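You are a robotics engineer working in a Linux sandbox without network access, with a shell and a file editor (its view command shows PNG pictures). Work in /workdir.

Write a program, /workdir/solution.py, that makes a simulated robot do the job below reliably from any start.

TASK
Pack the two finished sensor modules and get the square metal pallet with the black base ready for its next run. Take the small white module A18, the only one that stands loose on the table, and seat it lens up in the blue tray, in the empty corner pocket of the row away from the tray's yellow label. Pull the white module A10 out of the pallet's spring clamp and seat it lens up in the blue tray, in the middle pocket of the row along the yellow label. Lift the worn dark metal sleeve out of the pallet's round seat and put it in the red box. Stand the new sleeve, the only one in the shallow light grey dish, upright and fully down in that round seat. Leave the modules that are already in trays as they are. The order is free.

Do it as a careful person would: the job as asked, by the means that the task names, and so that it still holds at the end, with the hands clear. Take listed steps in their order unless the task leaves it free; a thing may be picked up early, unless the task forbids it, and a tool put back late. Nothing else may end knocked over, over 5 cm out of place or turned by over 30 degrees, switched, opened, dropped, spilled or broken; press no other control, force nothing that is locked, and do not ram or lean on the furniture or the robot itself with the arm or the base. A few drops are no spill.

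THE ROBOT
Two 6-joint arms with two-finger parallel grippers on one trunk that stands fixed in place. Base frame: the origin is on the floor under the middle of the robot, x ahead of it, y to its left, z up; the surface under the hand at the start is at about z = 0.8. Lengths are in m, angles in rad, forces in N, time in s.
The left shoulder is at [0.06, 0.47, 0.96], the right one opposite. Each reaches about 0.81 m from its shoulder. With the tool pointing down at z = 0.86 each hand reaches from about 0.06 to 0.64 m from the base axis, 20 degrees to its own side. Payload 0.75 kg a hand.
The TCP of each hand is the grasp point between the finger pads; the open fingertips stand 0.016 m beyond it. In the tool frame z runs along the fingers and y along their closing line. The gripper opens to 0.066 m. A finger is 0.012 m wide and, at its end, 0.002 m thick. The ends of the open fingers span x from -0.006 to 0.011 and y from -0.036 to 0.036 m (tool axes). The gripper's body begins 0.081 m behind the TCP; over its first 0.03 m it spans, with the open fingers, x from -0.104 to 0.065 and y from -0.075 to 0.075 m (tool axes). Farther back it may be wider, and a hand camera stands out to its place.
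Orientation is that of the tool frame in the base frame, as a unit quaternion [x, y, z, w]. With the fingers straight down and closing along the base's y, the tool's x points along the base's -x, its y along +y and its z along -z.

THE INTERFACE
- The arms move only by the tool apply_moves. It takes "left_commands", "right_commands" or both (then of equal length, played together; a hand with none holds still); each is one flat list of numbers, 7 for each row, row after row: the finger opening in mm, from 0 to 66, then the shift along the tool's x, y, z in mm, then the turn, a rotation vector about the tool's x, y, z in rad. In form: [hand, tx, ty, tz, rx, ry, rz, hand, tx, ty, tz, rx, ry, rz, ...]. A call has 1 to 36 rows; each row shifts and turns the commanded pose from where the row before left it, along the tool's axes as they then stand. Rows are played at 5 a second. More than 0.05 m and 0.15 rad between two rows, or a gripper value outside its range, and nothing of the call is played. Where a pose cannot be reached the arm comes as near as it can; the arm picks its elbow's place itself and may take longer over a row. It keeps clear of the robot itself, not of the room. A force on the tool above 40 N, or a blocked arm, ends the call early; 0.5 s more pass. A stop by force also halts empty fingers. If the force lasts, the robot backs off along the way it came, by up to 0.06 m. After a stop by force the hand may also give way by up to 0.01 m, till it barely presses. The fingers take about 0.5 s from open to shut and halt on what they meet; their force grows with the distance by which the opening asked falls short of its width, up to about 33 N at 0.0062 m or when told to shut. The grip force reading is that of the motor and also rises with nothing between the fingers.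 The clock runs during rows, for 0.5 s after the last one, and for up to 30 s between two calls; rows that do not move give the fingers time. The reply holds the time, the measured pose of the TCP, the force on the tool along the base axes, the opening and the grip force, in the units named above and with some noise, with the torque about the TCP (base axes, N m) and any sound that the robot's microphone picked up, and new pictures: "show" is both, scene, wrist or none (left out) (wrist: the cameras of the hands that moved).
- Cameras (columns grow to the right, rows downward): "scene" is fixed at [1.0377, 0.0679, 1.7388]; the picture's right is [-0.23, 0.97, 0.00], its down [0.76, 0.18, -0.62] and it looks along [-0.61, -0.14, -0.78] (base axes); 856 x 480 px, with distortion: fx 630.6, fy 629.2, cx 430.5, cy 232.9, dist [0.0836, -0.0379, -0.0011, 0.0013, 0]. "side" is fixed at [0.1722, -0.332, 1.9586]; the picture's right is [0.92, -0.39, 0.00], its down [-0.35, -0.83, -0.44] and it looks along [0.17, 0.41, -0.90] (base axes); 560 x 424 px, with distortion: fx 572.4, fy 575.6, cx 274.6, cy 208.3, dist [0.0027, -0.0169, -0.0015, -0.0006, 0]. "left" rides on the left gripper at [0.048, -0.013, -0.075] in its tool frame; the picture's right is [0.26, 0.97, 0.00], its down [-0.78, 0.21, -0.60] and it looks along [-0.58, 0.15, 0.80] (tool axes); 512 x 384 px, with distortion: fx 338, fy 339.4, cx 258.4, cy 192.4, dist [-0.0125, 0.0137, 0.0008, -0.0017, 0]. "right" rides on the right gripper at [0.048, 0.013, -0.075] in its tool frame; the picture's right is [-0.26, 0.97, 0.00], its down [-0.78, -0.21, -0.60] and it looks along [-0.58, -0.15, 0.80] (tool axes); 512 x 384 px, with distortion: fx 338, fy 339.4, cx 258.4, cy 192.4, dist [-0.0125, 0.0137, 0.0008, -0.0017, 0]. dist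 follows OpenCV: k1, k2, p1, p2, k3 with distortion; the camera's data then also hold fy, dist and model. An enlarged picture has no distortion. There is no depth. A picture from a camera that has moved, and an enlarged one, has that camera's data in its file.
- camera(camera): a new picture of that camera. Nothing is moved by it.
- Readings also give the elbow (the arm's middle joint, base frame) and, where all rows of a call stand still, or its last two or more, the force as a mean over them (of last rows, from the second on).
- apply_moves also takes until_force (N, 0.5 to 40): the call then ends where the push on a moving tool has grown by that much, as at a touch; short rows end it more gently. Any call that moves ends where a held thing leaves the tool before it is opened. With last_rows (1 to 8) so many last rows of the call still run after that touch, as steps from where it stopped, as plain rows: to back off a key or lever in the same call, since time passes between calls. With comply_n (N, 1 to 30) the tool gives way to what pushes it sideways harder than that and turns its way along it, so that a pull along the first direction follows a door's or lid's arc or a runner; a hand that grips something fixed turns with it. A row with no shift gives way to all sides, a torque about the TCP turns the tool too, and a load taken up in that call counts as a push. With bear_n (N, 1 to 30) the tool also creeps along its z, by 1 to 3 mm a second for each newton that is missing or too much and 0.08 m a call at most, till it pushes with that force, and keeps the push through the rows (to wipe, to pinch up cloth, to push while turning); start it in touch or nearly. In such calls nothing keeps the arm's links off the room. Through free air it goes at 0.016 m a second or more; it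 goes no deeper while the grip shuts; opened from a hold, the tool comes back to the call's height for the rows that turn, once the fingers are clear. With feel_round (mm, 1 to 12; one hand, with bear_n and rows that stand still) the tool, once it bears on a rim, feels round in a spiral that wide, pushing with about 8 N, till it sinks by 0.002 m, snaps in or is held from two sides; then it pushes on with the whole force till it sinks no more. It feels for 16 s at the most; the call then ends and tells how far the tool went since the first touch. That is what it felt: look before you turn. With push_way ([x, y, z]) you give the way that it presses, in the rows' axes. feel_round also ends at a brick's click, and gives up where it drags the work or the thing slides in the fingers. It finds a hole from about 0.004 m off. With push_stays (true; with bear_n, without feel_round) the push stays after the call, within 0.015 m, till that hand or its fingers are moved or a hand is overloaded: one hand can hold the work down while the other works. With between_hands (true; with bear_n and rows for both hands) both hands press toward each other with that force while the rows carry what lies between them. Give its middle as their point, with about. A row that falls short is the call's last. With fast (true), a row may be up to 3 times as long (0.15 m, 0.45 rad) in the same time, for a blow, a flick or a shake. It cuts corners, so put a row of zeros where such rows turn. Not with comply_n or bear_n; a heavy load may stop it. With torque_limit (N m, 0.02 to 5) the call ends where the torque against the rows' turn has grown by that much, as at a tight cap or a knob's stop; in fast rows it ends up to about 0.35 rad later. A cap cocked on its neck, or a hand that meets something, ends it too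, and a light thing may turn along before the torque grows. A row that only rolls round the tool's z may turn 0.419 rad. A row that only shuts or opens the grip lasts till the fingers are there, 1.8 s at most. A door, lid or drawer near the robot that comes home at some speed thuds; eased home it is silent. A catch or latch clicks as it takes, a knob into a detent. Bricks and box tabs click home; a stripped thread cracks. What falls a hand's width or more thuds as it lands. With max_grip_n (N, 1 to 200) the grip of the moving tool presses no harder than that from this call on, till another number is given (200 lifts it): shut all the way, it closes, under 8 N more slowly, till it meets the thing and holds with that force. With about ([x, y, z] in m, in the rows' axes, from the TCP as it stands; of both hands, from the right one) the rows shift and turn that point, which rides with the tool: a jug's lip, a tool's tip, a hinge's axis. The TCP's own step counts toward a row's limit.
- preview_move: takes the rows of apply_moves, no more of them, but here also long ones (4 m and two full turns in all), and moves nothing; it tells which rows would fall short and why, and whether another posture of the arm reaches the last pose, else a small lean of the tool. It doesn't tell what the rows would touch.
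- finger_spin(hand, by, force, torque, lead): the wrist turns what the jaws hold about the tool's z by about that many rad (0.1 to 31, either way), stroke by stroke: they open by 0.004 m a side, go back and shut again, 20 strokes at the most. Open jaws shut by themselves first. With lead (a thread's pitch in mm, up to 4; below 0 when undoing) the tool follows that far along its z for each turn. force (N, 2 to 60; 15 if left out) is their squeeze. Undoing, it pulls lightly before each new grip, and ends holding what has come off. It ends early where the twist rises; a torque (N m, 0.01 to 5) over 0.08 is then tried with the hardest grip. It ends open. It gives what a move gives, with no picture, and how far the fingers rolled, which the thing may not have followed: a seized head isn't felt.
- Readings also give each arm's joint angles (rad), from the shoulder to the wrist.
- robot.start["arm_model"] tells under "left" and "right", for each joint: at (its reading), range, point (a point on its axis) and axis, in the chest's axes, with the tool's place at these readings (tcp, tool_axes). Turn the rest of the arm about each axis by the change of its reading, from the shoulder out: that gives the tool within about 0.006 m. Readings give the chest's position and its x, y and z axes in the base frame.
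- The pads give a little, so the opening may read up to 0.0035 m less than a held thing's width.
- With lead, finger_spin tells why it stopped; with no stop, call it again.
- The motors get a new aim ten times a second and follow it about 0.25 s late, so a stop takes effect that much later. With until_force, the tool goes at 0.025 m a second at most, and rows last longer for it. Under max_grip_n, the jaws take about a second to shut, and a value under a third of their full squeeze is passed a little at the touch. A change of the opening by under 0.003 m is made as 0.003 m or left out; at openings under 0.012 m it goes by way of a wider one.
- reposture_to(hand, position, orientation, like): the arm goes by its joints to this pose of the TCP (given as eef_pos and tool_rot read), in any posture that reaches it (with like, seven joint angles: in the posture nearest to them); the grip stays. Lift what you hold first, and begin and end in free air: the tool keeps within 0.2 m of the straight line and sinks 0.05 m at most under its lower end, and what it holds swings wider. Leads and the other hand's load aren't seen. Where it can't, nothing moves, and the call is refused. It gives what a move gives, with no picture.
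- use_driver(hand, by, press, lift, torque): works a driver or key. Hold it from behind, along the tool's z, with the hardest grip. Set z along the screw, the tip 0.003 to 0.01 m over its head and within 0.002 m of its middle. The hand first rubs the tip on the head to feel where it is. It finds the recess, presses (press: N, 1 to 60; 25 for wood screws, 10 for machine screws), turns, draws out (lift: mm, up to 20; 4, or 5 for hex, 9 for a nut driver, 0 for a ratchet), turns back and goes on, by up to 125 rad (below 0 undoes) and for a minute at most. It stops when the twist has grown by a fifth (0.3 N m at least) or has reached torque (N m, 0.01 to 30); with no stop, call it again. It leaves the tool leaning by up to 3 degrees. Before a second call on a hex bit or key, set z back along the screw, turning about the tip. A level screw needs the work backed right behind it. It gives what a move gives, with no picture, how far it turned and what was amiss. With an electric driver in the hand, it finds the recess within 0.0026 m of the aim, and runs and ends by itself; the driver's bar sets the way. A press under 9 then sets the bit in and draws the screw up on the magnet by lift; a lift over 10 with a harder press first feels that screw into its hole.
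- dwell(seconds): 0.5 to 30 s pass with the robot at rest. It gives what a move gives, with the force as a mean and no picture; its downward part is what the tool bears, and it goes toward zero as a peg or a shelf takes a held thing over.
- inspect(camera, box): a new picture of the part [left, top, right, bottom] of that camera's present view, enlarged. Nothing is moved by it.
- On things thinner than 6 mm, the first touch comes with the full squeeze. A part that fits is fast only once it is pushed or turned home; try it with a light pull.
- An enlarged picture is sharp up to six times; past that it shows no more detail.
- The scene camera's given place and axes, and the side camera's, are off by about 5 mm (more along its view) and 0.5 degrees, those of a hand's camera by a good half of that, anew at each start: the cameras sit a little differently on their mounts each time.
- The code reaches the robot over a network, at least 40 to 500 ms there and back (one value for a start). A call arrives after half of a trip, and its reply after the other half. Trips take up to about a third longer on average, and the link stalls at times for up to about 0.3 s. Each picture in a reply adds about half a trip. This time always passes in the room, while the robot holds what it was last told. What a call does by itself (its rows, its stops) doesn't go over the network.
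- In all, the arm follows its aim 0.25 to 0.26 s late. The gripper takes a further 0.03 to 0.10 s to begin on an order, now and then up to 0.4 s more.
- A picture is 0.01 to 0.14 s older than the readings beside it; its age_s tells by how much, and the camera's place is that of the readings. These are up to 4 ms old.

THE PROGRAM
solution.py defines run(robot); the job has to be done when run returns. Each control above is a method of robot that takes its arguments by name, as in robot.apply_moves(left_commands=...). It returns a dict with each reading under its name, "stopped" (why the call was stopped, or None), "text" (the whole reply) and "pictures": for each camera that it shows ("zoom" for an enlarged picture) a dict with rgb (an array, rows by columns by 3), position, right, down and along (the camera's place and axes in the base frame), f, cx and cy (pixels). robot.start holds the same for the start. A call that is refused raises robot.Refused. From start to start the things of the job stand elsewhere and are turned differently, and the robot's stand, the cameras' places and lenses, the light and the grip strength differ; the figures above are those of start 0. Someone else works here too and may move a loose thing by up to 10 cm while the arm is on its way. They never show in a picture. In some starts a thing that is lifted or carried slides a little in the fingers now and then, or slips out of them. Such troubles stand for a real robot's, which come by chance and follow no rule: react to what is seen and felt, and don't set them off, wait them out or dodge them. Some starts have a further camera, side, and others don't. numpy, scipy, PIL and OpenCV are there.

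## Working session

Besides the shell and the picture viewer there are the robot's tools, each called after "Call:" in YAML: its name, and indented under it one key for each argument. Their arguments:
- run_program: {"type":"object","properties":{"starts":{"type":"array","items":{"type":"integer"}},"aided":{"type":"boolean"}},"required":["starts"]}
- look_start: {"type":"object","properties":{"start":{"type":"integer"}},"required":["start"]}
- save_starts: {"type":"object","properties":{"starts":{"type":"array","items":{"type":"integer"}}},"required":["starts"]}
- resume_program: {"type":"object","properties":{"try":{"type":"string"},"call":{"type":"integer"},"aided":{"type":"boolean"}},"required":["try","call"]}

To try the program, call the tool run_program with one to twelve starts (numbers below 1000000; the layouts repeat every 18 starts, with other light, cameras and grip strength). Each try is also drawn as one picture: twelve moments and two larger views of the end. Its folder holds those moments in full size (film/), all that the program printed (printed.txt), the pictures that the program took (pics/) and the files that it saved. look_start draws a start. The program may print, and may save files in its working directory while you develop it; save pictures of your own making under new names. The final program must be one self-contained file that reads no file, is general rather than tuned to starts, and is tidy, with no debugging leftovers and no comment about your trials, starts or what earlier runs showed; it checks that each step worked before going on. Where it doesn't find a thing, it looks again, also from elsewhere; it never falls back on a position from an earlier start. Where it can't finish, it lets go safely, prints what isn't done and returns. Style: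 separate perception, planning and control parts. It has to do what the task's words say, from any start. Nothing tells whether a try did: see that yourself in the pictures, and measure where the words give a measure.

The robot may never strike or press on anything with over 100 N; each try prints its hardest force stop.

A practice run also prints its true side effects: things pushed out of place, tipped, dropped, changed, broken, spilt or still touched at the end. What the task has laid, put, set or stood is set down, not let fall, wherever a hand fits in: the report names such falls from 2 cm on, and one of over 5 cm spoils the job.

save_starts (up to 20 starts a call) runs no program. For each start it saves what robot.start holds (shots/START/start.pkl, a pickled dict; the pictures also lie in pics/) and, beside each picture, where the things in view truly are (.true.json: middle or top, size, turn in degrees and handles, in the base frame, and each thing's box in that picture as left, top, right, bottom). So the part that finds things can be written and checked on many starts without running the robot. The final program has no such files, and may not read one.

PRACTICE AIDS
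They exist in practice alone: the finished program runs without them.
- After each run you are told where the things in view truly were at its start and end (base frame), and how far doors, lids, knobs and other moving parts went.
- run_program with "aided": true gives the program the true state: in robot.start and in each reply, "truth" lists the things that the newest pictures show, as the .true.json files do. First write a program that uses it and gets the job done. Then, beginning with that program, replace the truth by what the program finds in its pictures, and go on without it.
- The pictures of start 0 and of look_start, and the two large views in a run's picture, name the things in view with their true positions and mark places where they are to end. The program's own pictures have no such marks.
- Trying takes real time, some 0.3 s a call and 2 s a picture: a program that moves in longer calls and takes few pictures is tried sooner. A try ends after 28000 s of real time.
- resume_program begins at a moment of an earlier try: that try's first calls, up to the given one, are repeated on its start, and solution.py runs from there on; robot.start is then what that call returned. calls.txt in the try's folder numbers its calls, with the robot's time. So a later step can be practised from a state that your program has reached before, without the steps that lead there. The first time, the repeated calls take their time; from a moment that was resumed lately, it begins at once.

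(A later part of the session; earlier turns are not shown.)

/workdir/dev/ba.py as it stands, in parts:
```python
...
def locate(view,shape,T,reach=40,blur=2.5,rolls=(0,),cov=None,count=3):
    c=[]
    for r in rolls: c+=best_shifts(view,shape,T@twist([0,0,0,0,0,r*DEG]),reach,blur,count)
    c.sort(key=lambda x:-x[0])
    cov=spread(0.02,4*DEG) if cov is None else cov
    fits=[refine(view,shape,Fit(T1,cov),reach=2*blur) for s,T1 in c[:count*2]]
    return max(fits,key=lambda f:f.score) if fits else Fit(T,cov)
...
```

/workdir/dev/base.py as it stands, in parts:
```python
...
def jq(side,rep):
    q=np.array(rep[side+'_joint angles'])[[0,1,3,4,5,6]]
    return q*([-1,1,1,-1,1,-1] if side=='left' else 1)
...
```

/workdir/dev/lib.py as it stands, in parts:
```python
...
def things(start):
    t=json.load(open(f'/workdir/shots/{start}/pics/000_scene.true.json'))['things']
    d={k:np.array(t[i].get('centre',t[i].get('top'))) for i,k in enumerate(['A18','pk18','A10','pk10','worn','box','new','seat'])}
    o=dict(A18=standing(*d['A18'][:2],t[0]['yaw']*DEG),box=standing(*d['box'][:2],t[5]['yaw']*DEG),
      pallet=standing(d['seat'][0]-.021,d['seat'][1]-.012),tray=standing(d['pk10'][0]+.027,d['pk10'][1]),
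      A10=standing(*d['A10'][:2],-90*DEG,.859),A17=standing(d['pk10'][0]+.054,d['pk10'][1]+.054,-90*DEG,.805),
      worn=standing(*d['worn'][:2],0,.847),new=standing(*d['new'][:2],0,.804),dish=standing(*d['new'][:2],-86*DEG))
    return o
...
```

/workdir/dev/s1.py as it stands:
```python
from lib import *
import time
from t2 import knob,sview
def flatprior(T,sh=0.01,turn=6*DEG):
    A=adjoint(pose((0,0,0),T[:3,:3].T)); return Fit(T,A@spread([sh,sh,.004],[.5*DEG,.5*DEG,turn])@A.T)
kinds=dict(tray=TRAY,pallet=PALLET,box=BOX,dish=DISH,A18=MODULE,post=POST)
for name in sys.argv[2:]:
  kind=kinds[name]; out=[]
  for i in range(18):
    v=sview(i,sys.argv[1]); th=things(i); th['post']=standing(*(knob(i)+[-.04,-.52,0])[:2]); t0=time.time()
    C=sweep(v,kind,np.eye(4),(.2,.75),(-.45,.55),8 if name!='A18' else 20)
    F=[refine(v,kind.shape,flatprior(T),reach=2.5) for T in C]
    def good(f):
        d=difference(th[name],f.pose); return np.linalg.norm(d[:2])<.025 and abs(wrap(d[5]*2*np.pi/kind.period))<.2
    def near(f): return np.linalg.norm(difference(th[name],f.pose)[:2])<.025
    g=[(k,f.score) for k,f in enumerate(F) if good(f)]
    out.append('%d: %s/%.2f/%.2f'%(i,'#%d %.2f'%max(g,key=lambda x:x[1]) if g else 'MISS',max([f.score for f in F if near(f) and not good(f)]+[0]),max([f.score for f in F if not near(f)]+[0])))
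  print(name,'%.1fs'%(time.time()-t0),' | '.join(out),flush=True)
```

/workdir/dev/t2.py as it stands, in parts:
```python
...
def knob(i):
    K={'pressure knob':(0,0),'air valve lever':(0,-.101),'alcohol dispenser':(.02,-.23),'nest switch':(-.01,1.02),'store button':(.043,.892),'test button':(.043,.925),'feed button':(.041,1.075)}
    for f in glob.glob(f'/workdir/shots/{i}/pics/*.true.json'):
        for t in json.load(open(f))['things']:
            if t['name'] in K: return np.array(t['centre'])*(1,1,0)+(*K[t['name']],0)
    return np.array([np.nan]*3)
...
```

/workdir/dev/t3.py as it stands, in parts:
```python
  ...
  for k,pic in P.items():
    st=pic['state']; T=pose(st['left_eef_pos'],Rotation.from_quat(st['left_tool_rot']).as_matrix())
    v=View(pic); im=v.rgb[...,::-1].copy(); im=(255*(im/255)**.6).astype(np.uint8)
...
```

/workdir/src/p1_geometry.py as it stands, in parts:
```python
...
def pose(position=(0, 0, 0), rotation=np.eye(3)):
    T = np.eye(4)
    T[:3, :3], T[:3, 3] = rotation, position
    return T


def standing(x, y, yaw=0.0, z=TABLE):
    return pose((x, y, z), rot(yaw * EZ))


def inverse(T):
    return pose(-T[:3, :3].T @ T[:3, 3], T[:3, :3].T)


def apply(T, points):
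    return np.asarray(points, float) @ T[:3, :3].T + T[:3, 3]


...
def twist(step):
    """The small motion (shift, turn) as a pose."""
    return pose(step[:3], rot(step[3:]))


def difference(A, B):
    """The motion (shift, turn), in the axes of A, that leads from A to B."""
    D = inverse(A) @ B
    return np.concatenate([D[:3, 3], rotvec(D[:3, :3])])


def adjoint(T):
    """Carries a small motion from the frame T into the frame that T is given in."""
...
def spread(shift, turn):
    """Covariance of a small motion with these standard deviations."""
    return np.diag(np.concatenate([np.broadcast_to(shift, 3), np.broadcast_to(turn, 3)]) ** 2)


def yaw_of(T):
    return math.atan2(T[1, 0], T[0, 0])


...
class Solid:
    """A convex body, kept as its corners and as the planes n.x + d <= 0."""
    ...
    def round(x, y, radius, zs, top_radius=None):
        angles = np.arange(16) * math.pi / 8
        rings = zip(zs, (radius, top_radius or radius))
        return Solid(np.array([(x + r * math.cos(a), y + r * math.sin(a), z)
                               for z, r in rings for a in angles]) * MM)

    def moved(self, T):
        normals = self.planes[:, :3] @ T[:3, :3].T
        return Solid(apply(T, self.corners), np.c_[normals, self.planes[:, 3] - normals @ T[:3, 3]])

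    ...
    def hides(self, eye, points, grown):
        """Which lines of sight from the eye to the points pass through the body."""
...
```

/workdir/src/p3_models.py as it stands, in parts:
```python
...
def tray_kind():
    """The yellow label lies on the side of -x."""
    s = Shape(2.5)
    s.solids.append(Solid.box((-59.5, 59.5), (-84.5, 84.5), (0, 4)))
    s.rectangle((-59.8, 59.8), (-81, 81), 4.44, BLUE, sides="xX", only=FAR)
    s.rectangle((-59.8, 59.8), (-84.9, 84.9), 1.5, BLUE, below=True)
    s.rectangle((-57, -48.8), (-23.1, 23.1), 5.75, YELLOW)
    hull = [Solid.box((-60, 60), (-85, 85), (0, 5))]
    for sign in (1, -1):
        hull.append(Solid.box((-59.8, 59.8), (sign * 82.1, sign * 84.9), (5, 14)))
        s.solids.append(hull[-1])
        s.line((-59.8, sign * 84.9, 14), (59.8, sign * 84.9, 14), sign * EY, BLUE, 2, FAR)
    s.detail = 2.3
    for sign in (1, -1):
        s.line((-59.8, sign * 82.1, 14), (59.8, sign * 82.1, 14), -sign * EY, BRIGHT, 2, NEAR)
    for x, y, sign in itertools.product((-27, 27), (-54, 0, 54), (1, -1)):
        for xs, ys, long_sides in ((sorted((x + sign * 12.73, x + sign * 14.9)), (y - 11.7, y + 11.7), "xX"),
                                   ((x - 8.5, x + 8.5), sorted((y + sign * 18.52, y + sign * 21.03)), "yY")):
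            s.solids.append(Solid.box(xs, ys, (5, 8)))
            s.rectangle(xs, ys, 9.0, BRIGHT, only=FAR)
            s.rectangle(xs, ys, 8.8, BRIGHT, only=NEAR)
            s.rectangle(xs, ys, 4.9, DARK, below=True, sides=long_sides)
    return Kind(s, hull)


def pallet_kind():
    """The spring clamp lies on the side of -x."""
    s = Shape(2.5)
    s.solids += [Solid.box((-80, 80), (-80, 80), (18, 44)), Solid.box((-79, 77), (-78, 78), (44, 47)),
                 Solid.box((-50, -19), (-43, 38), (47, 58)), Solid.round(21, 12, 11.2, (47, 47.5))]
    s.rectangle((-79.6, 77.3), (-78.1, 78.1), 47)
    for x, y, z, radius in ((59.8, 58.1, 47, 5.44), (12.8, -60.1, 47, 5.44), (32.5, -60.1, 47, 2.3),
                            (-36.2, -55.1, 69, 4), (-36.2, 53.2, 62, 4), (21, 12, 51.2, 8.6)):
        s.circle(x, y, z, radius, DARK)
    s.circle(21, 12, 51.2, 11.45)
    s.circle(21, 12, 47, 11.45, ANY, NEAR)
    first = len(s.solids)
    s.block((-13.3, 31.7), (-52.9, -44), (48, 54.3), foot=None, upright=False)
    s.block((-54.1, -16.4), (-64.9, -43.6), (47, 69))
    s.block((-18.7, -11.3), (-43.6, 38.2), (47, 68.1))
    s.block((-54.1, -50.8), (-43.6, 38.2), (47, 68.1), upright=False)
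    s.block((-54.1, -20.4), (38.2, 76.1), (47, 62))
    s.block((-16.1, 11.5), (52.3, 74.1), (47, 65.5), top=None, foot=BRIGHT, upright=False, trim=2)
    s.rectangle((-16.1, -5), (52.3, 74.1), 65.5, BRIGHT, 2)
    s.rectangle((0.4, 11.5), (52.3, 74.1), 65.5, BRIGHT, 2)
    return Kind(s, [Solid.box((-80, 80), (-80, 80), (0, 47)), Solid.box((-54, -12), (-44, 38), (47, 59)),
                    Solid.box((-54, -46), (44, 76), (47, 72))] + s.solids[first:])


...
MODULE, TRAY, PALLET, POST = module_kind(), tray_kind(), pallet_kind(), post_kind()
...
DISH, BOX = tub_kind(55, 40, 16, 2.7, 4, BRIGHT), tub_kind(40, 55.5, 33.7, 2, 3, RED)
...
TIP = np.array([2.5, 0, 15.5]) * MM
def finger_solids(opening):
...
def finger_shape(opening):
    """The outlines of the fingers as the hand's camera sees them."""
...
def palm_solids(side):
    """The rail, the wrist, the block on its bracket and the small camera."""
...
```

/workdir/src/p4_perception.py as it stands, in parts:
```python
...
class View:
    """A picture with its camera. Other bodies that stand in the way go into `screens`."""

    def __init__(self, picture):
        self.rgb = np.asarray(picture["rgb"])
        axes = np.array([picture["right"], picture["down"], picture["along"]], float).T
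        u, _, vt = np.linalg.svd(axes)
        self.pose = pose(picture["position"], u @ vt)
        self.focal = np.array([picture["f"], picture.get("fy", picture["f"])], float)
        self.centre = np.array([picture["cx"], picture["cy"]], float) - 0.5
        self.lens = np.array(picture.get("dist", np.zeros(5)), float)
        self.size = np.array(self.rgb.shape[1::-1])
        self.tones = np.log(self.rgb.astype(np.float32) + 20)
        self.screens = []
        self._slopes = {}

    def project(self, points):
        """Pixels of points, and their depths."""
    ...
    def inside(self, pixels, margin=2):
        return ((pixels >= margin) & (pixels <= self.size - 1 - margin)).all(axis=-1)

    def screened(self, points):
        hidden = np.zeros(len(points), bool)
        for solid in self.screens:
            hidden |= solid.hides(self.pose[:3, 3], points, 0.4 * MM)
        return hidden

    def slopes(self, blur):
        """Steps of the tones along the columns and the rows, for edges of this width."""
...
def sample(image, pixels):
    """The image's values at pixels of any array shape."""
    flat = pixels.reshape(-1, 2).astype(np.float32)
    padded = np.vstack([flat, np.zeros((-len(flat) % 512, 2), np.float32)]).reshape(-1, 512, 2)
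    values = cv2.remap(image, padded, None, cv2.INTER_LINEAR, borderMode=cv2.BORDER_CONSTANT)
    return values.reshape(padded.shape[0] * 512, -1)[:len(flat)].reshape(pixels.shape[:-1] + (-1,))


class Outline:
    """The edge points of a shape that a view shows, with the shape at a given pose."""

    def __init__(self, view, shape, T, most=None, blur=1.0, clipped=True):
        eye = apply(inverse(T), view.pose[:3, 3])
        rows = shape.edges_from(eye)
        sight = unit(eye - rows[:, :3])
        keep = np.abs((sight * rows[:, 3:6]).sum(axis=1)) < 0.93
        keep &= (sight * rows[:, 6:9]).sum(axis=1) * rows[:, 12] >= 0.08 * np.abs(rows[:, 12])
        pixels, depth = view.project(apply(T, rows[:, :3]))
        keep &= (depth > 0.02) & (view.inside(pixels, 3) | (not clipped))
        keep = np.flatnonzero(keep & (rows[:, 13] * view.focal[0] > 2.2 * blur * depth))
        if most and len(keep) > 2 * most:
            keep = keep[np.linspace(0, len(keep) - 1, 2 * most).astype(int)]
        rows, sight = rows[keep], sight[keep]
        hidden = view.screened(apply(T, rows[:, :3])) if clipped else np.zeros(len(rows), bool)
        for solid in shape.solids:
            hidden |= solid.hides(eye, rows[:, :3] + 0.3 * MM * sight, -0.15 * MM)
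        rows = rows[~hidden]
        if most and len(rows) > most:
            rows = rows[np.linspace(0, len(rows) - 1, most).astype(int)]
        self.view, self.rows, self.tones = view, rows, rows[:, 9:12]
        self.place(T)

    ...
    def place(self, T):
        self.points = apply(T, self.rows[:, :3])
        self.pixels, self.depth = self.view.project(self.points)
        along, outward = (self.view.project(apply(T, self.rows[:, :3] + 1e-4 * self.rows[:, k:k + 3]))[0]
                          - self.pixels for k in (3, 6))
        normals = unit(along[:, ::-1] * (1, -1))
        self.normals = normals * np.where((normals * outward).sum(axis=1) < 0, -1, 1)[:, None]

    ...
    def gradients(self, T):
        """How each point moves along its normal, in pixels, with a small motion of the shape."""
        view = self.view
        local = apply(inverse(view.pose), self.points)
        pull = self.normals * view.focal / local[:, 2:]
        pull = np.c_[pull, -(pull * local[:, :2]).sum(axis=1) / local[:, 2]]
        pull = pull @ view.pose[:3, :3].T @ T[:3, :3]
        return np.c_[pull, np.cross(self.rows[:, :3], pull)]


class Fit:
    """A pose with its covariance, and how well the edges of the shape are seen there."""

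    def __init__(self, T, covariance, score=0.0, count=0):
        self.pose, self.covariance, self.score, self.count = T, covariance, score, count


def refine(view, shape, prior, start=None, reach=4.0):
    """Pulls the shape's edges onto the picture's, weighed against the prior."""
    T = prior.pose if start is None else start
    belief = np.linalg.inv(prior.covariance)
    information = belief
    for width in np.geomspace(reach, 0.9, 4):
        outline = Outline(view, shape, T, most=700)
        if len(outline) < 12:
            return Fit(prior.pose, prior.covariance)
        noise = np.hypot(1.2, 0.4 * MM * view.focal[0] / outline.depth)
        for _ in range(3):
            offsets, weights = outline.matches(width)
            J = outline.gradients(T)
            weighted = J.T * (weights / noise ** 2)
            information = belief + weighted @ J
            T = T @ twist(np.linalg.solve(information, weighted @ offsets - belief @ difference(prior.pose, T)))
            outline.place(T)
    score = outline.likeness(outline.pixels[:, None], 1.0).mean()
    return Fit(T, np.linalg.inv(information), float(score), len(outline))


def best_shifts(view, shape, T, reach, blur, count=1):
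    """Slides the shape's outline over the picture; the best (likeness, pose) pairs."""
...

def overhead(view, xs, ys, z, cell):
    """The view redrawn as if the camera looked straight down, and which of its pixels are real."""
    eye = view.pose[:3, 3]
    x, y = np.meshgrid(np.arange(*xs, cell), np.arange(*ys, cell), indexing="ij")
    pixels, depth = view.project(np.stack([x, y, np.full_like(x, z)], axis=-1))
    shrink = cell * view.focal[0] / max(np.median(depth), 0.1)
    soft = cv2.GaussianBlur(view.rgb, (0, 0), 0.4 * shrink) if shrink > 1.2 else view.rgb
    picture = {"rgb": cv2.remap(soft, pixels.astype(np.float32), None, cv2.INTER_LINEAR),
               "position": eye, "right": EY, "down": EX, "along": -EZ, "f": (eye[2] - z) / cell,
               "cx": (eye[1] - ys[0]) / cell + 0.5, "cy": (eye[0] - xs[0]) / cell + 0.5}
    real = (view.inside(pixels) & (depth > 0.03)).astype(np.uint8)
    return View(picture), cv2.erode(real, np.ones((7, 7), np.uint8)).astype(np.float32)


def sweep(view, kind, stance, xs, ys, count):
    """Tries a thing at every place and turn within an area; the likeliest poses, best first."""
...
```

View /workdir/v/a.png

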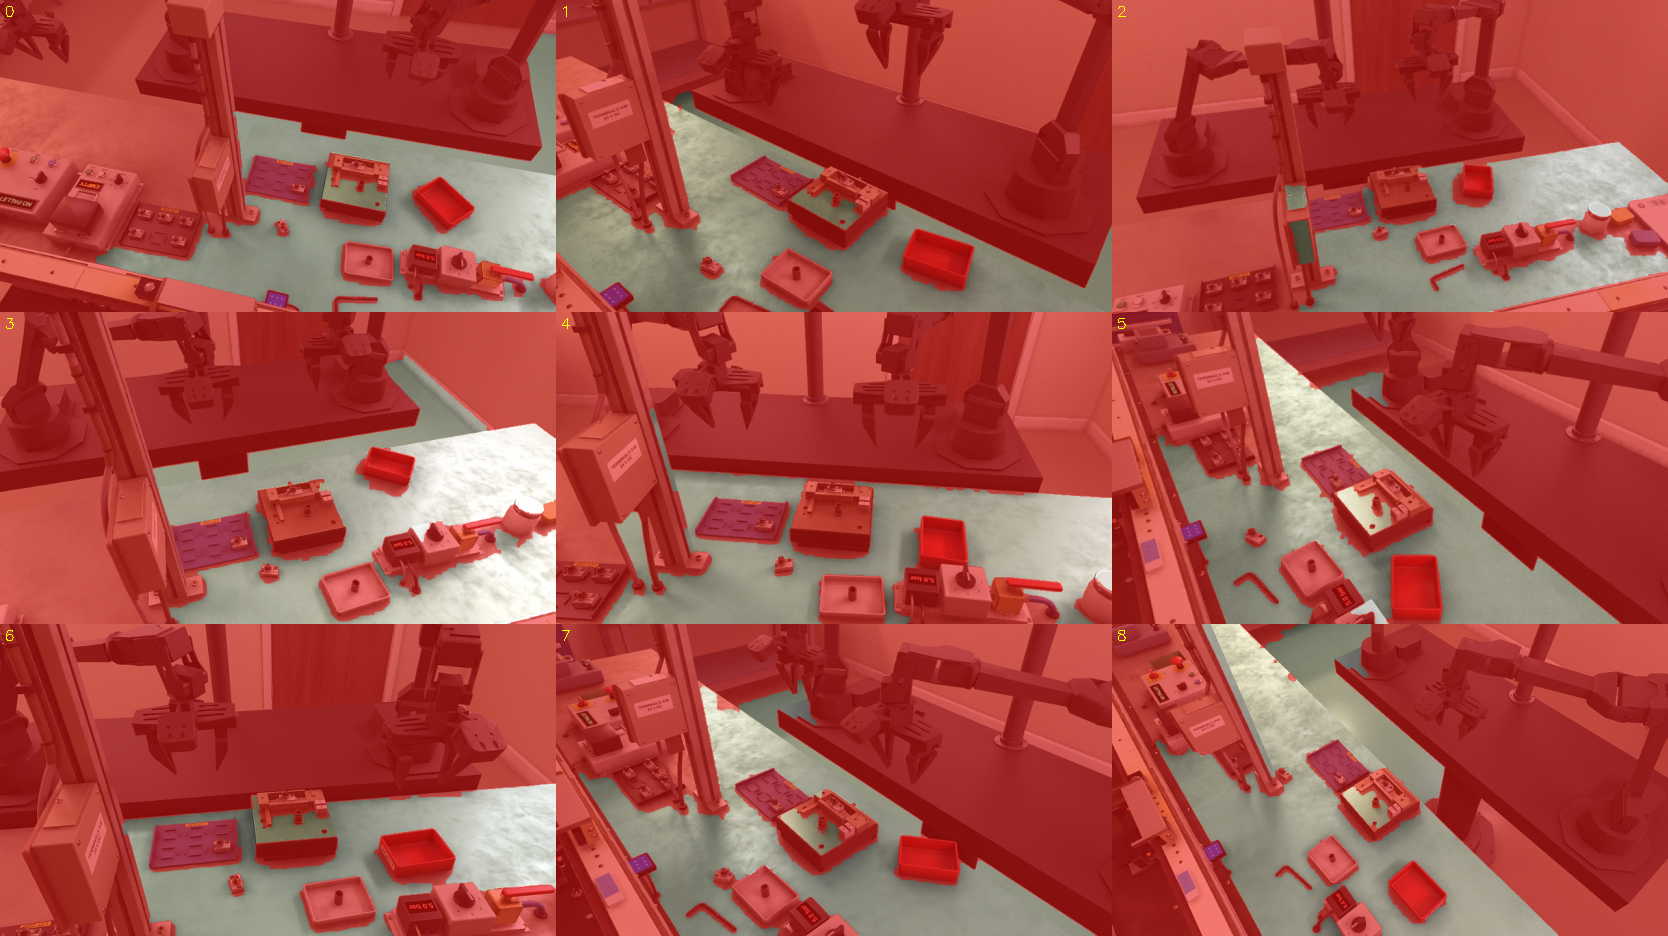

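```bash
cd /workdir
cat > src/p35_kinematics.py <<'E'


# ======================================================================== kinematics

SIDES = ("left", "right")
SHOULDER = {"left": np.array([0.06, 0.47, 0.96]), "right": np.array([0.06, -0.47, 0.96])}
UPPER_ARM, FOREARM, HAND = np.array([0.05955, 0, 0.3]), 0.3, 0.1998
STRAIGHT_ELBOW = math.atan2(UPPER_ARM[0], UPPER_ARM[2])
LOWEST = np.array([-3.05, -1.81, STRAIGHT_ELBOW + 0.15, -3.05, 0.15, -3.05])
HIGHEST = np.array([3.05, 1.22, 3.1, 3.05, 2.19, 3.05])
POINTING_DOWN = np.diag([-1.0, 1.0, -1.0])


def turned(axis, angles):
    return Rotation.from_rotvec(np.reshape(angles, (-1, 1)) * axis).as_matrix().reshape(np.shape(angles) + (3, 3))


def links(side, q):
    """Poses of upper arm, forearm and tool for joint angles of any array shape."""
    q = np.moveaxis(np.asarray(q, float), -1, 0)
    frames = np.tile(np.eye(4), (3,) + q[0].shape + (1, 1))
    upper = turned(EZ, q[0]) @ turned(EY, q[1])
    fore = upper @ turned(EY, q[2])
    tool = fore @ turned(EZ, q[3]) @ turned(EY, q[4]) @ turned(EZ, q[5])
    elbow = SHOULDER[side] + upper @ UPPER_ARM
    frames[..., :3, :3] = upper, fore, tool
    frames[0, ..., :3, 3], frames[1, ..., :3, 3] = SHOULDER[side], elbow
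    frames[2, ..., :3, 3] = elbow + FOREARM * fore[..., 2] + HAND * tool[..., 2]
    return frames


def forward(side, q):
    return links(side, q)[2]


def jacobian(side, q):
    """How the tool moves, in its own axes, with each joint."""
    T = forward(side, q)
    return np.array([difference(T, moved) for moved in forward(side, q + 1e-4 * np.eye(6))]).T / 1e-4


def joints_for(side, T):
    """Joint angles, elbow up, for tool poses of any array shape; out of reach, the elbow is straight."""
    x, y, z = np.moveaxis(T[..., :3, 3] - HAND * T[..., :3, 2] - SHOULDER[side], -1, 0)
    upper = np.linalg.norm(UPPER_ARM)
    bend = np.arccos(np.clip((x * x + y * y + z * z - upper ** 2 - FOREARM ** 2) / (2 * upper * FOREARM), -1, 1))
    waist, elbow = np.arctan2(y, x), bend + STRAIGHT_ELBOW
    shoulder = (np.arctan2(np.hypot(x, y), z) - STRAIGHT_ELBOW
                - np.arctan2(FOREARM * np.sin(bend), upper + FOREARM * np.cos(bend)))
    M = np.swapaxes(turned(EZ, waist) @ turned(EY, shoulder + elbow), -1, -2) @ T[..., :3, :3]
    return np.stack([waist, shoulder, elbow, np.arctan2(M[..., 1, 2], M[..., 0, 2]),
                     np.arccos(np.clip(M[..., 2, 2], -1, 1)), np.arctan2(M[..., 2, 1], -M[..., 2, 0])], axis=-1)


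def within_limits(q, margin=0.0):
    return ((q >= LOWEST + margin) & (q <= HIGHEST - margin)).all(axis=-1)


def read_joints(side, reply):
    """The six joint angles of a reply, made finer by the reading of the tool's place."""
    q = np.array(reply[side + "_joint angles"], float)[[0, 1, 3, 4, 5, 6]]
    q *= (-1, 1, 1, -1, 1, -1) if side == "left" else 1
    T = forward(side, q)
    J = T[:3, :3] @ jacobian(side, q)[:3]
    miss = np.array(reply[side + "_eef_pos"]) - T[:3, 3]
    return q + J.T @ np.linalg.solve(J @ J.T + 0.02 * np.eye(3), miss)
E
cat > src/p5_world.py <<'E'


class Belief:
    """A Kalman filter over named poses and vectors.

    `ties` are dicts {name: matrix}, which give some error as a sum over the errors of the named values.
    """

    def __init__(self):
        self.values, self.spans, self.covariance = {}, {}, np.zeros((0, 0))

    def __getitem__(self, name):
        return self.values[name]

    def _matrix(self, ties, rows):
        H = np.zeros((rows, len(self.covariance)))
        for name, matrix in ties.items():
            H[:, self.spans[name]] = matrix
        return H

    def set(self, name, value, covariance, ties=None):
        size = len(covariance)
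        if name not in self.spans:
            self.spans[name] = slice(len(self.covariance), len(self.covariance) + size)
            self.covariance = np.pad(self.covariance, (0, size))
        span, H = self.spans[name], self._matrix(ties or {}, size)
        shared = H @ self.covariance
        self.covariance[span], self.covariance[:, span] = shared, shared.T
        self.covariance[span, span] = shared @ H.T + covariance
        self.values[name] = value

    def loosen(self, name, covariance):
        self.covariance[self.spans[name], self.spans[name]] += covariance

    def covariance_of(self, ties):
        H = self._matrix(ties, 6)
        return H @ self.covariance @ H.T

    def learn(self, ties, before, step, after):
        """Takes in that the tied error, so far of covariance `before`, is `step` with covariance `after`."""
        gain = self.covariance @ self._matrix(ties, 6).T @ np.linalg.inv(before)
        self.covariance -= gain @ (before - after) @ gain.T
        self.covariance = (self.covariance + self.covariance.T) / 2
        change = gain @ step
        for name, value in self.values.items():
            part = change[self.spans[name]]
            self.values[name] = value @ twist(part) if value.ndim == 2 else value + part


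def resting(T, shift, turn, sink=0.2 * MM, lean=0.15 * DEG):
    """Covariance, in a thing's axes, of its pose on a level surface."""
    A = adjoint(pose(rotation=T[:3, :3].T))
    return A @ spread((shift, shift, sink), (lean, lean, turn)) @ A.T


class Hand:
    """What is known of one arm: its last reading, its camera's mount and what it holds."""

    def __init__(self, side, start):
        self.side = side
        self.joints, self.opening = read_joints(side, start), start[side + "_opening"]
        self.mount = inverse(forward(side, self.joints)) @ View(start["pictures"][side]).pose
        self.calibrated = False
        self.held, self.hold = None, None
        self.palm = palm_solids(side)


class World:
    """Where the things and the hands truly are, as far as the pictures tell.

    The error of each arm is modelled as six joint offsets and a shift of its shoulder.
    """

    SEEN = 0.2

    def __init__(self, start):
        self.belief = Belief()
        self.kinds, self.hosts, self.clutter = {}, {}, Clutter()
        self.hands = {side: Hand(side, start) for side in SIDES}
        self.given = {name: View(start["pictures"][name]).pose for name in ("scene", "side")
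                      if name in start["pictures"]}
        for side in SIDES:
            deviations = np.r_[np.array([1.0, 1.0, 1.5, 3.0, 3.0, 3.0]) * DEG, np.full(3, 4 * MM)]
            self.belief.set(side, np.zeros(9), np.diag(deviations ** 2))
        for name, T in self.given.items():
            self.belief.set(name, T, spread((5 * MM, 5 * MM, 8 * MM), 0.5 * DEG))

    def __getitem__(self, name):
        for side, hand in self.hands.items():
            if hand.held == name:
                return self.tool(side) @ hand.hold.pose
        return self.belief[name]

    def __contains__(self, name):
        return name in self.kinds

    # ---- the arms

    def frames(self, side, q=None):
        """True poses of upper arm, forearm and tool at these readings."""
        error = self.belief[side]
        return pose(error[6:]) @ links(side, (self.hands[side].joints if q is None else q) + error[:6])

    def tool(self, side, q=None):
        return self.frames(side, q)[2]

    def joints_for(self, side, T):
        """The readings at which the tool truly has these poses."""
        error = self.belief[side]
        return joints_for(side, pose(-error[6:]) @ T) - error[:6]

    def take_reading(self, reply):
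        for side, hand in self.hands.items():
            joints = read_joints(side, reply)
            way = np.abs(joints - hand.joints)
            if way.max() > 0.002:
                drift = np.r_[0.0008 + 0.01 * way + 0.003 * way[:5].max(), np.full(3, 0.0002 + 0.002 * way.max())]
                self.belief.loosen(side, np.diag(drift ** 2))
            hand.joints, hand.opening = joints, reply[side + "_opening"]

    def arm_solids(self, side):
        hand, (upper, fore, tool) = self.hands[side], self.frames(side)
        return [solid.moved(tool) for solid in hand.palm + finger_solids(hand.opening)] + [
            Solid.box((-35, 85), (-50, 50), (-60, 330)).moved(upper),
            Solid.box((-30, 30), (-45, 45), (-30, 320)).moved(fore)]

    # ---- the things

    def lying_about(self):
        return [name for name in self.kinds if all(hand.held != name for hand in self.hands.values())]

    def enter(self, name, kind, T, covariance, host=None):
        """Notes a thing; one that rests on a host shares the host's error."""
        ties = {host: adjoint(inverse(T) @ self[host])} if host else None
        self.kinds[name], self.hosts[name] = kind, host
        self.belief.set(name, T, covariance, ties)

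    def forget(self, name):
        self.kinds.pop(name, None)

    # ---- the cameras

    def view(self, camera, picture):
        view = View(picture, camera)
        self.aim(view)
        return view

    def aim(self, view, but=None):
        """Gives the view its camera's pose as now believed, and the bodies in its way."""
        hand = self.hands.get(view.camera)
        if hand:
            tool = self.tool(hand.side)
            view.pose = tool @ hand.mount
            view.screens = [solid.moved(tool) for solid in finger_solids(hand.opening)]
        else:
            view.pose = self.belief[view.camera]
            view.screens = [solid for side in SIDES for solid in self.arm_solids(side)]
        for name, kind in self.kinds.items():
            if name != but:
                view.screens += [solid.moved(self[name]) for solid in kind.shape.solids]

    def camera_ties(self, camera, T):
        """How the camera's error seems to move a thing at T."""
        if camera in self.given:
            return {camera: -adjoint(inverse(T) @ self.belief[camera])}
        tool = self.tool(camera)
        J = np.c_[jacobian(camera, self.hands[camera].joints + self.belief[camera][:6]),
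                  np.vstack([tool[:3, :3].T, np.zeros((3, 3))])]
        return {camera: -adjoint(inverse(T) @ tool) @ J}

    def try_pose(self, view, kind, T, covariance, ties=None):
        """Fits a thing that may be at T, without believing it yet."""
        ties = {**self.camera_ties(view.camera, T), **(ties or {})}
        blur = spread(0.15 * MM + 0.002 * kind.radius, (1 * MM / kind.radius + 0.01) * 0.1)
        prior = Fit(T, self.belief.covariance_of(ties) + covariance + blur)
        return prior, locate(view, kind.shape, prior), ties

    def observe(self, view, name, least=SEEN):
        """Looks for a known thing near its believed pose, and learns from it if it is seen."""
        self.aim(view, but=name)
        prior, fit, ties = self.try_pose(view, self.kinds[name], self[name], 0, {name: np.eye(6)})
        if fit.score >= least and fit.count >= 25:
            self.belief.learn(ties, prior.covariance, difference(prior.pose, fit.pose), fit.covariance)
            seen = inverse(view.pose) @ fit.pose
            self.aim(view, but=name)
            rest = difference(inverse(view.pose) @ self[name], seen)
            if np.linalg.norm(difference(prior.pose, fit.pose)[:3]) > 4 * MM:
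                self.belief.learn(ties, prior.covariance, rest, prior.covariance)
        return fit

    def calibrate(self, view):
        """Finds how the camera sits on its hand, from the outlines of the empty fingers."""
        hand = self.hands[view.camera]
        view.pose, view.screens = hand.mount, []
        A = adjoint(hand.mount)
        prior = Fit(np.eye(4), A @ spread(3 * MM, 0.3 * DEG) @ A.T)
        fit = locate(view, finger_shape(hand.opening), prior)
        if fit.score > 0.45:
            hand.mount, hand.calibrated = inverse(fit.pose) @ hand.mount, True
        self.aim(view)
        return fit

    def observe_held(self, view, slip=0.3 * MM, swing=0.6 * DEG):
        """Measures how the held thing sits between the fingers; it may have slid and swung by so much."""
        hand = self.hands[view.camera]
        self.aim(view, but=hand.held)
        tool = self.tool(hand.side)
        A = adjoint(inverse(hand.hold.pose) @ pose(TIP))
        drift = A @ spread(np.array([1, 0.15, 1]) * slip, np.array([0.3, 1, 0.3]) * swing) @ A.T
        fit = locate(view, self.kinds[hand.held].shape, Fit(tool @ hand.hold.pose, hand.hold.covariance + drift))
        fit.pose = inverse(tool) @ fit.pose
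        return fit
E
python3 - <<'E'
p='/workdir/src/p4_perception.py'; s=open(p).read()
s=s.replace('''    def __init__(self, picture):
        self.rgb''','''    def __init__(self, picture, camera=None):
        self.camera = camera
        self.rgb''')
s=s.replace('''        keep &= (depth > 0.02) & (view.inside(pixels, 3) | (not clipped))
        keep = np.flatnonzero(keep & (rows[:, 13] * view.focal[0] > 2.2 * blur * depth))
        if most and len(keep) > 2 * most:
            keep = keep[np.linspace(0, len(keep) - 1, 2 * most).astype(int)]
        rows, sight = rows[keep], sight[keep]
        hidden = view.screened(apply(T, rows[:, :3])) if clipped else np.zeros(len(rows), bool)
        for solid in shape.solids:
            hidden |= solid.hides(eye, rows[:, :3] + 0.3 * MM * sight, -0.15 * MM)
        rows = rows[~hidden]
        if most and len(rows) > most:
            rows = rows[np.linspace(0, len(rows) - 1, most).astype(int)]
''','''        keep = np.flatnonzero(keep & (rows[:, 13] * view.focal[0] > 2.2 * blur * depth))
        keep = thinned(keep, 3 * most)
        for solid in shape.solids:
            keep = keep[~solid.hides(eye, rows[keep, :3] + 0.3 * MM * sight[keep], -0.15 * MM)]
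        whole = max(len(keep), 1)
        if clipped:
            keep = keep[(depth[keep] > 0.03) & view.inside(pixels[keep], 3)]
            keep = keep[~view.screened(apply(T, rows[keep, :3]))]
        rows, self.share = rows[thinned(keep, most)], len(keep) / whole
''')
s=s.replace("most=None, blur=1.0, clipped=True","most=700, blur=1.0, clipped=True")
s=s.replace('''class Outline:''','''def thinned(items, most):
    return items[np.linspace(0, len(items) - 1, most).astype(int)] if len(items) > most else items


class Outline:''')
s=s.replace('''    """A pose with its covariance, and how well the edges of the shape are seen there."""

    def __init__(self, T, covariance, score=0.0, count=0):
        self.pose, self.covariance, self.score, self.count = T, covariance, score, count
''','''    """A pose with its covariance; how well, how many and what share of the edge points are seen there."""

    def __init__(self, T, covariance, score=0.0, count=0, share=0.0):
        self.pose, self.covariance, self.score, self.count, self.share = T, covariance, score, count, share

    @property
    def evidence(self):
        return self.score * math.sqrt(self.share)
''')
s=s.replace("Outline(view, shape, T, most=700)","Outline(view, shape, T)")
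s=s.replace("float(score), len(outline))","float(score), len(outline), outline.share)")
s=s.replace("        pull = self.normals * view.focal / local[:, 2:]\n        pull = np.c_[pull, -(pull * local[:, :2]).sum(axis=1) / local[:, 2]]","        depth = np.maximum(local[:, 2], 0.02)\n        pull = self.normals * view.focal / depth[:, None]\n        pull = np.c_[pull, -(pull * local[:, :2]).sum(axis=1) / depth]")
s=s.replace('''def overhead(view''','''def locate(view, shape, prior):
    """The best fit of a shape within the reach of the prior."""
    T, C = prior.pose, prior.covariance
    outline = Outline(view, shape, T, most=60, clipped=False)
    if not len(outline) or not view.inside(outline.pixels, -150).any():
        return Fit(T, C)
    J = outline.gradients(T)[view.inside(outline.pixels, -150)]
    doubt = min(math.sqrt(np.percentile(((J @ C) * J).sum(axis=1), 80)), 50)
    starts, blur = [T], 1.0
    if doubt > 1.5:
        size = np.ptp(np.clip(outline.pixels, 0, view.size), axis=0).max() / 2
        blur = float(np.clip(round(min(doubt / 2, size / 12), 0), 1, 3))
        centre = outline.rows[:, :3].mean(axis=0)
        variances, axes = np.linalg.eigh(C[3:, 3:])
        found = best_shifts(view, shape, T, 3 * doubt, blur, 2)
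        for variance, axis in zip(variances[1:], axes.T[1:]):
            step = 2.5 * blur / max(size, 10)
            for angle in np.arange(step, min(2.2 * math.sqrt(variance), 5.5 * step), step):
                for turn in (angle * axis, -angle * axis):
                    about_centre = pose(centre) @ pose(rotation=rot(turn)) @ pose(-centre)
                    found += best_shifts(view, shape, T @ about_centre, 3 * doubt, blur)
        starts += [start for _, start in sorted(found, key=lambda pair: -pair[0])[:3]]
    belief = np.linalg.inv(C)

    def merit(fit):
        step = difference(T, fit.pose)
        return fit.evidence - 0.002 * step @ belief @ step

    return max((refine(view, shape, prior, start, 2 * blur) for start in starts), key=merit)


def overhead(view''')
s+='''

def bare_table(view):
    """Mask of the pixels that show the table and nothing on it."""
    gx, gy = view.slopes(1.0)
    smooth = ~cv2.dilate(np.uint8((gx * gx + gy * gy).sum(axis=2) > 0.17 ** 2), np.ones((3, 3))).astype(bool)
    tones = cv2.GaussianBlur(view.tones, (0, 0), 1.5)
    grid = np.stack(np.meshgrid(np.arange(0.3, 0.7, 0.01), np.arange(-0.4, 0.5, 0.01), TABLE), axis=-1)
    pixels, depth = view.project(grid.reshape(-1, 3))
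    u, v = pixels[view.inside(pixels)].astype(int).T
    if smooth[v, u].sum() < 50:
        return np.zeros(smooth.shape, np.uint8)
    change = tones - np.median(tones[v, u][smooth[v, u]], axis=0)
    level = change.mean(axis=2)
    smooth &= (level > -0.6) & (np.linalg.norm(change - level[..., None], axis=2) < 0.13)
    _, labels, stats, _ = cv2.connectedComponentsWithStats(np.uint8(smooth), connectivity=4)
    wide = stats[:, cv2.CC_STAT_AREA] * (np.median(depth) / view.focal[0]) ** 2 > 0.07 ** 2
    bare = cv2.dilate(np.uint8(wide[labels] & smooth), np.ones((5, 5)))
    return cv2.morphologyEx(bare, cv2.MORPH_CLOSE, np.ones((5, 5)))


def covered(view, solids):
    """Mask of the pixels that these bodies cover."""
    mask = np.zeros(view.rgb.shape[:2], np.uint8)
    for solid in solids:
        pixels, depth = view.project(solid.corners)
        if depth.min() > 0.005:
            cv2.fillConvexPoly(mask, cv2.convexHull(np.round(pixels).astype(np.int32)), 1)
    return mask


def dark_spots(view, xs, ys, count):
    """Places of small dark things, such as a lens or a sleeve, that no screen explains; the clearest first."""
    cell = 1.5 * MM
    flat, real = overhead(view, xs, ys, TABLE + 0.014, cell)
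    level = flat.tones.mean(axis=2)
    depth = cv2.morphologyEx(cv2.GaussianBlur(level, (0, 0), 1.8), cv2.MORPH_BLACKHAT, np.ones((17, 17)))
    around = cv2.blur(level, (45, 45)) - np.median(level[real > 0] if real.any() else level)
    depth *= real * (1 - covered(flat, view.screens)) * np.exp(2 * np.minimum(around, 0))
    peaks = np.argwhere((depth >= cv2.dilate(depth, np.ones((21, 21)))) & (depth > 0.2))
    peaks = peaks[np.argsort(-depth[tuple(peaks.T)])[:count]]
    return peaks * cell + (xs[0], ys[0])


class Clutter:
    """A map of the table: where it was seen bare, and how high unknown things may stand on it."""

    CELL, CORNER, CELLS, TALLEST = 0.01, np.array([0.15, -0.7]), (75, 140), 0.09

    def __init__(self):
        self.places = self.CORNER + (np.moveaxis(np.indices(self.CELLS), 0, -1) + 0.5) * self.CELL
        self.bare = np.zeros(self.CELLS, bool)
        self.bound = np.full(self.CELLS, self.TALLEST, np.float32)
        self.suspect = np.zeros(self.CELLS, bool)
        self.heights = np.zeros(self.CELLS, np.float32)

    def add(self, view):
        bare = np.float32(bare_table(view))
        known = np.float32(cv2.dilate(covered(view, view.screens), np.ones((13, 13))))
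        filled = np.ones(self.CELLS, bool)
        for height in np.arange(0, self.TALLEST, 0.01):
            pixels, _ = view.project(np.dstack([self.places, np.full(self.CELLS, TABLE + height)]))
            empty, explained = (sample(mask, pixels)[..., 0] > 0.5 for mask in (bare, known))
            if height == 0:
                self.bare |= empty & ~explained
                self.suspect |= view.inside(pixels) & ~empty & ~explained
            self.bound[filled & empty] = np.minimum(self.bound[filled & empty], height)
            filled &= ~empty
        heights = cv2.morphologyEx(self.bound * self.suspect, cv2.MORPH_OPEN, np.ones((2, 2)), anchor=(0, 0))
        self.heights = cv2.dilate(heights, np.ones((3, 3)))

    def at(self, layer, points):
        cells = np.clip(((points[..., :2] - self.CORNER) / self.CELL).astype(int), 0, np.array(self.CELLS) - 1)
        return layer[cells[..., 0], cells[..., 1]]
'''
open(p,'w').write(s)
p='/workdir/src/p3_models.py'; s=open(p).read()
s=s.replace("hull = [Solid.box((-60, 60), (-85, 85), (0, 5))]","hull = [Solid.box((-60, 60), (-85, 85), (0, 5)), Solid.box((-42, 42), (-75, 75), (5, 9))]")
s=s.replace("Solid.box((-54, -12), (-44, 38), (47, 59)),\n                    Solid.box((-54, -46), (44, 76), (47, 72))]","Solid.box((-54, -12), (-44, 38), (47, 62.3)),\n                    Solid.box((-54, -46), (44, 76), (47, 72)), Solid.round(21, 12, 11.5, (47, 51.2))]")
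open(p,'w').write(s)
E
mv src/p35_kinematics.py src/p3b_kinematics.py; mv src/p3_models.py src/p3a_models.py
cat > dev/s3.py <<'E'
from lib import *
from t2 import knob
import time
ims=[]
for i in range(18):
    st=pickle.load(open(f'/workdir/shots/{i}/start.pkl','rb')); w=World(st); th=things(i); th['post']=standing(*(knob(i)+[-.04,-.52,0])[:2])
    o=[]
    for side in SIDES: f=w.calibrate(w.view(side,st['pictures'][side])); o.append('%.2f'%f.score)
    v=w.view('scene',st['pictures']['scene'])
    for name,kind in (('pallet',PALLET),('tray',TRAY),('box',BOX),('dish',DISH),('post',POST)):
        w.aim(v); t0=time.time()
        F=[refine(v,kind.shape,Fit(T,resting(T,.01,6*DEG,.004,.5*DEG)),reach=2.5) for T in sweep(v,kind,np.eye(4),(.2,.75),(-.5,.55),8)]
        F.sort(key=lambda f:-f.evidence); f=F[0]; e=np.linalg.norm(f.pose[:2,3]-th[name][:2,3])*1000 if i not in (1,2) or name!='post' else 0
        rest=[g.evidence for g in F if np.linalg.norm(g.pose[:2,3]-f.pose[:2,3])>.03]+[0]
        o.append('%s %.2f/%.2f %s'%(name,f.evidence,rest[0],'' if e<25 else 'WRONG'))
        if e<25:
            T=standing(*f.pose[:2,3],yaw_of(f.pose)); w.enter(name,kind,T,resting(T,.01,5*DEG)); w.observe(v,name)
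    w.aim(v); S=dark_spots(v,(.2,.8),(-.5,.55),30); d=np.linalg.norm(S-th['A18'][:2,3],axis=1)
    b=np.float32(bare_table(v)); a=np.arange(24)*np.pi/12
    fr=np.array([sample(b,v.project(np.c_[s[0]+.04*np.cos(a),s[1]+.04*np.sin(a),.8+0*a])[0]).mean() for s in S])
    k=d.argmin(); print(i,' '.join(o),'A18 #%d %.0f'%(k,d.min()*1000),'bare %.2f'%fr[k],'rank',(fr[:k]>.25).sum(),'%.1fs'%(time.time()-t0),flush=True)
E
cd dev && python3 s3.py
```

```text
0 0.69 0.70 pallet 0.49/0.21  tray 0.47/0.36  box 0.72/0.25  dish 0.36/-0.01  post 0.64/0.41  A18 #24 7 bare 1.00 rank 20 50.7s
1 0.80 0.73 pallet 0.54/0.28  tray 0.44/0.10  box 0.57/0.33  dish 0.44/0.06  post 0.64/0.50  A18 #3 16 bare 1.00 rank 2 107.9s
2 0.76 0.74 pallet 0.52/0.21  tray 0.48/0.14  box 0.58/0.24  dish 0.48/0.05  post 0.62/0.45  A18 #22 9 bare 1.00 rank 17 62.5s
3 0.79 0.67 pallet 0.38/0.21  tray 0.36/0.02  box 0.67/0.25  dish 0.25/0.09  post 0.42/0.41  A18 #6 3 bare 1.00 rank 3 51.1s
4 0.82 0.66 pallet 0.47/0.21  tray 0.35/0.22  box 0.52/0.32  dish 0.15/0.04  post 0.51/0.28  A18 #7 4 bare 1.00 rank 4 45.4s
5 0.70 0.73 pallet 0.57/0.24  tray 0.44/0.18  box 0.71/0.33  dish 0.16/0.16 WRONG post 0.61/0.51  A18 #9 6 bare 1.00 rank 5 86.7s
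6 0.84 0.63 pallet 0.55/0.21  tray 0.46/0.08  box 0.58/0.26  dish 0.30/0.12  post 0.58/0.54  A18 #2 14 bare 0.82 rank 0 41.5s
Still running in the background as job /tmp/bash_jobs.1000/3082aaee1a7b (pid 2132).
```

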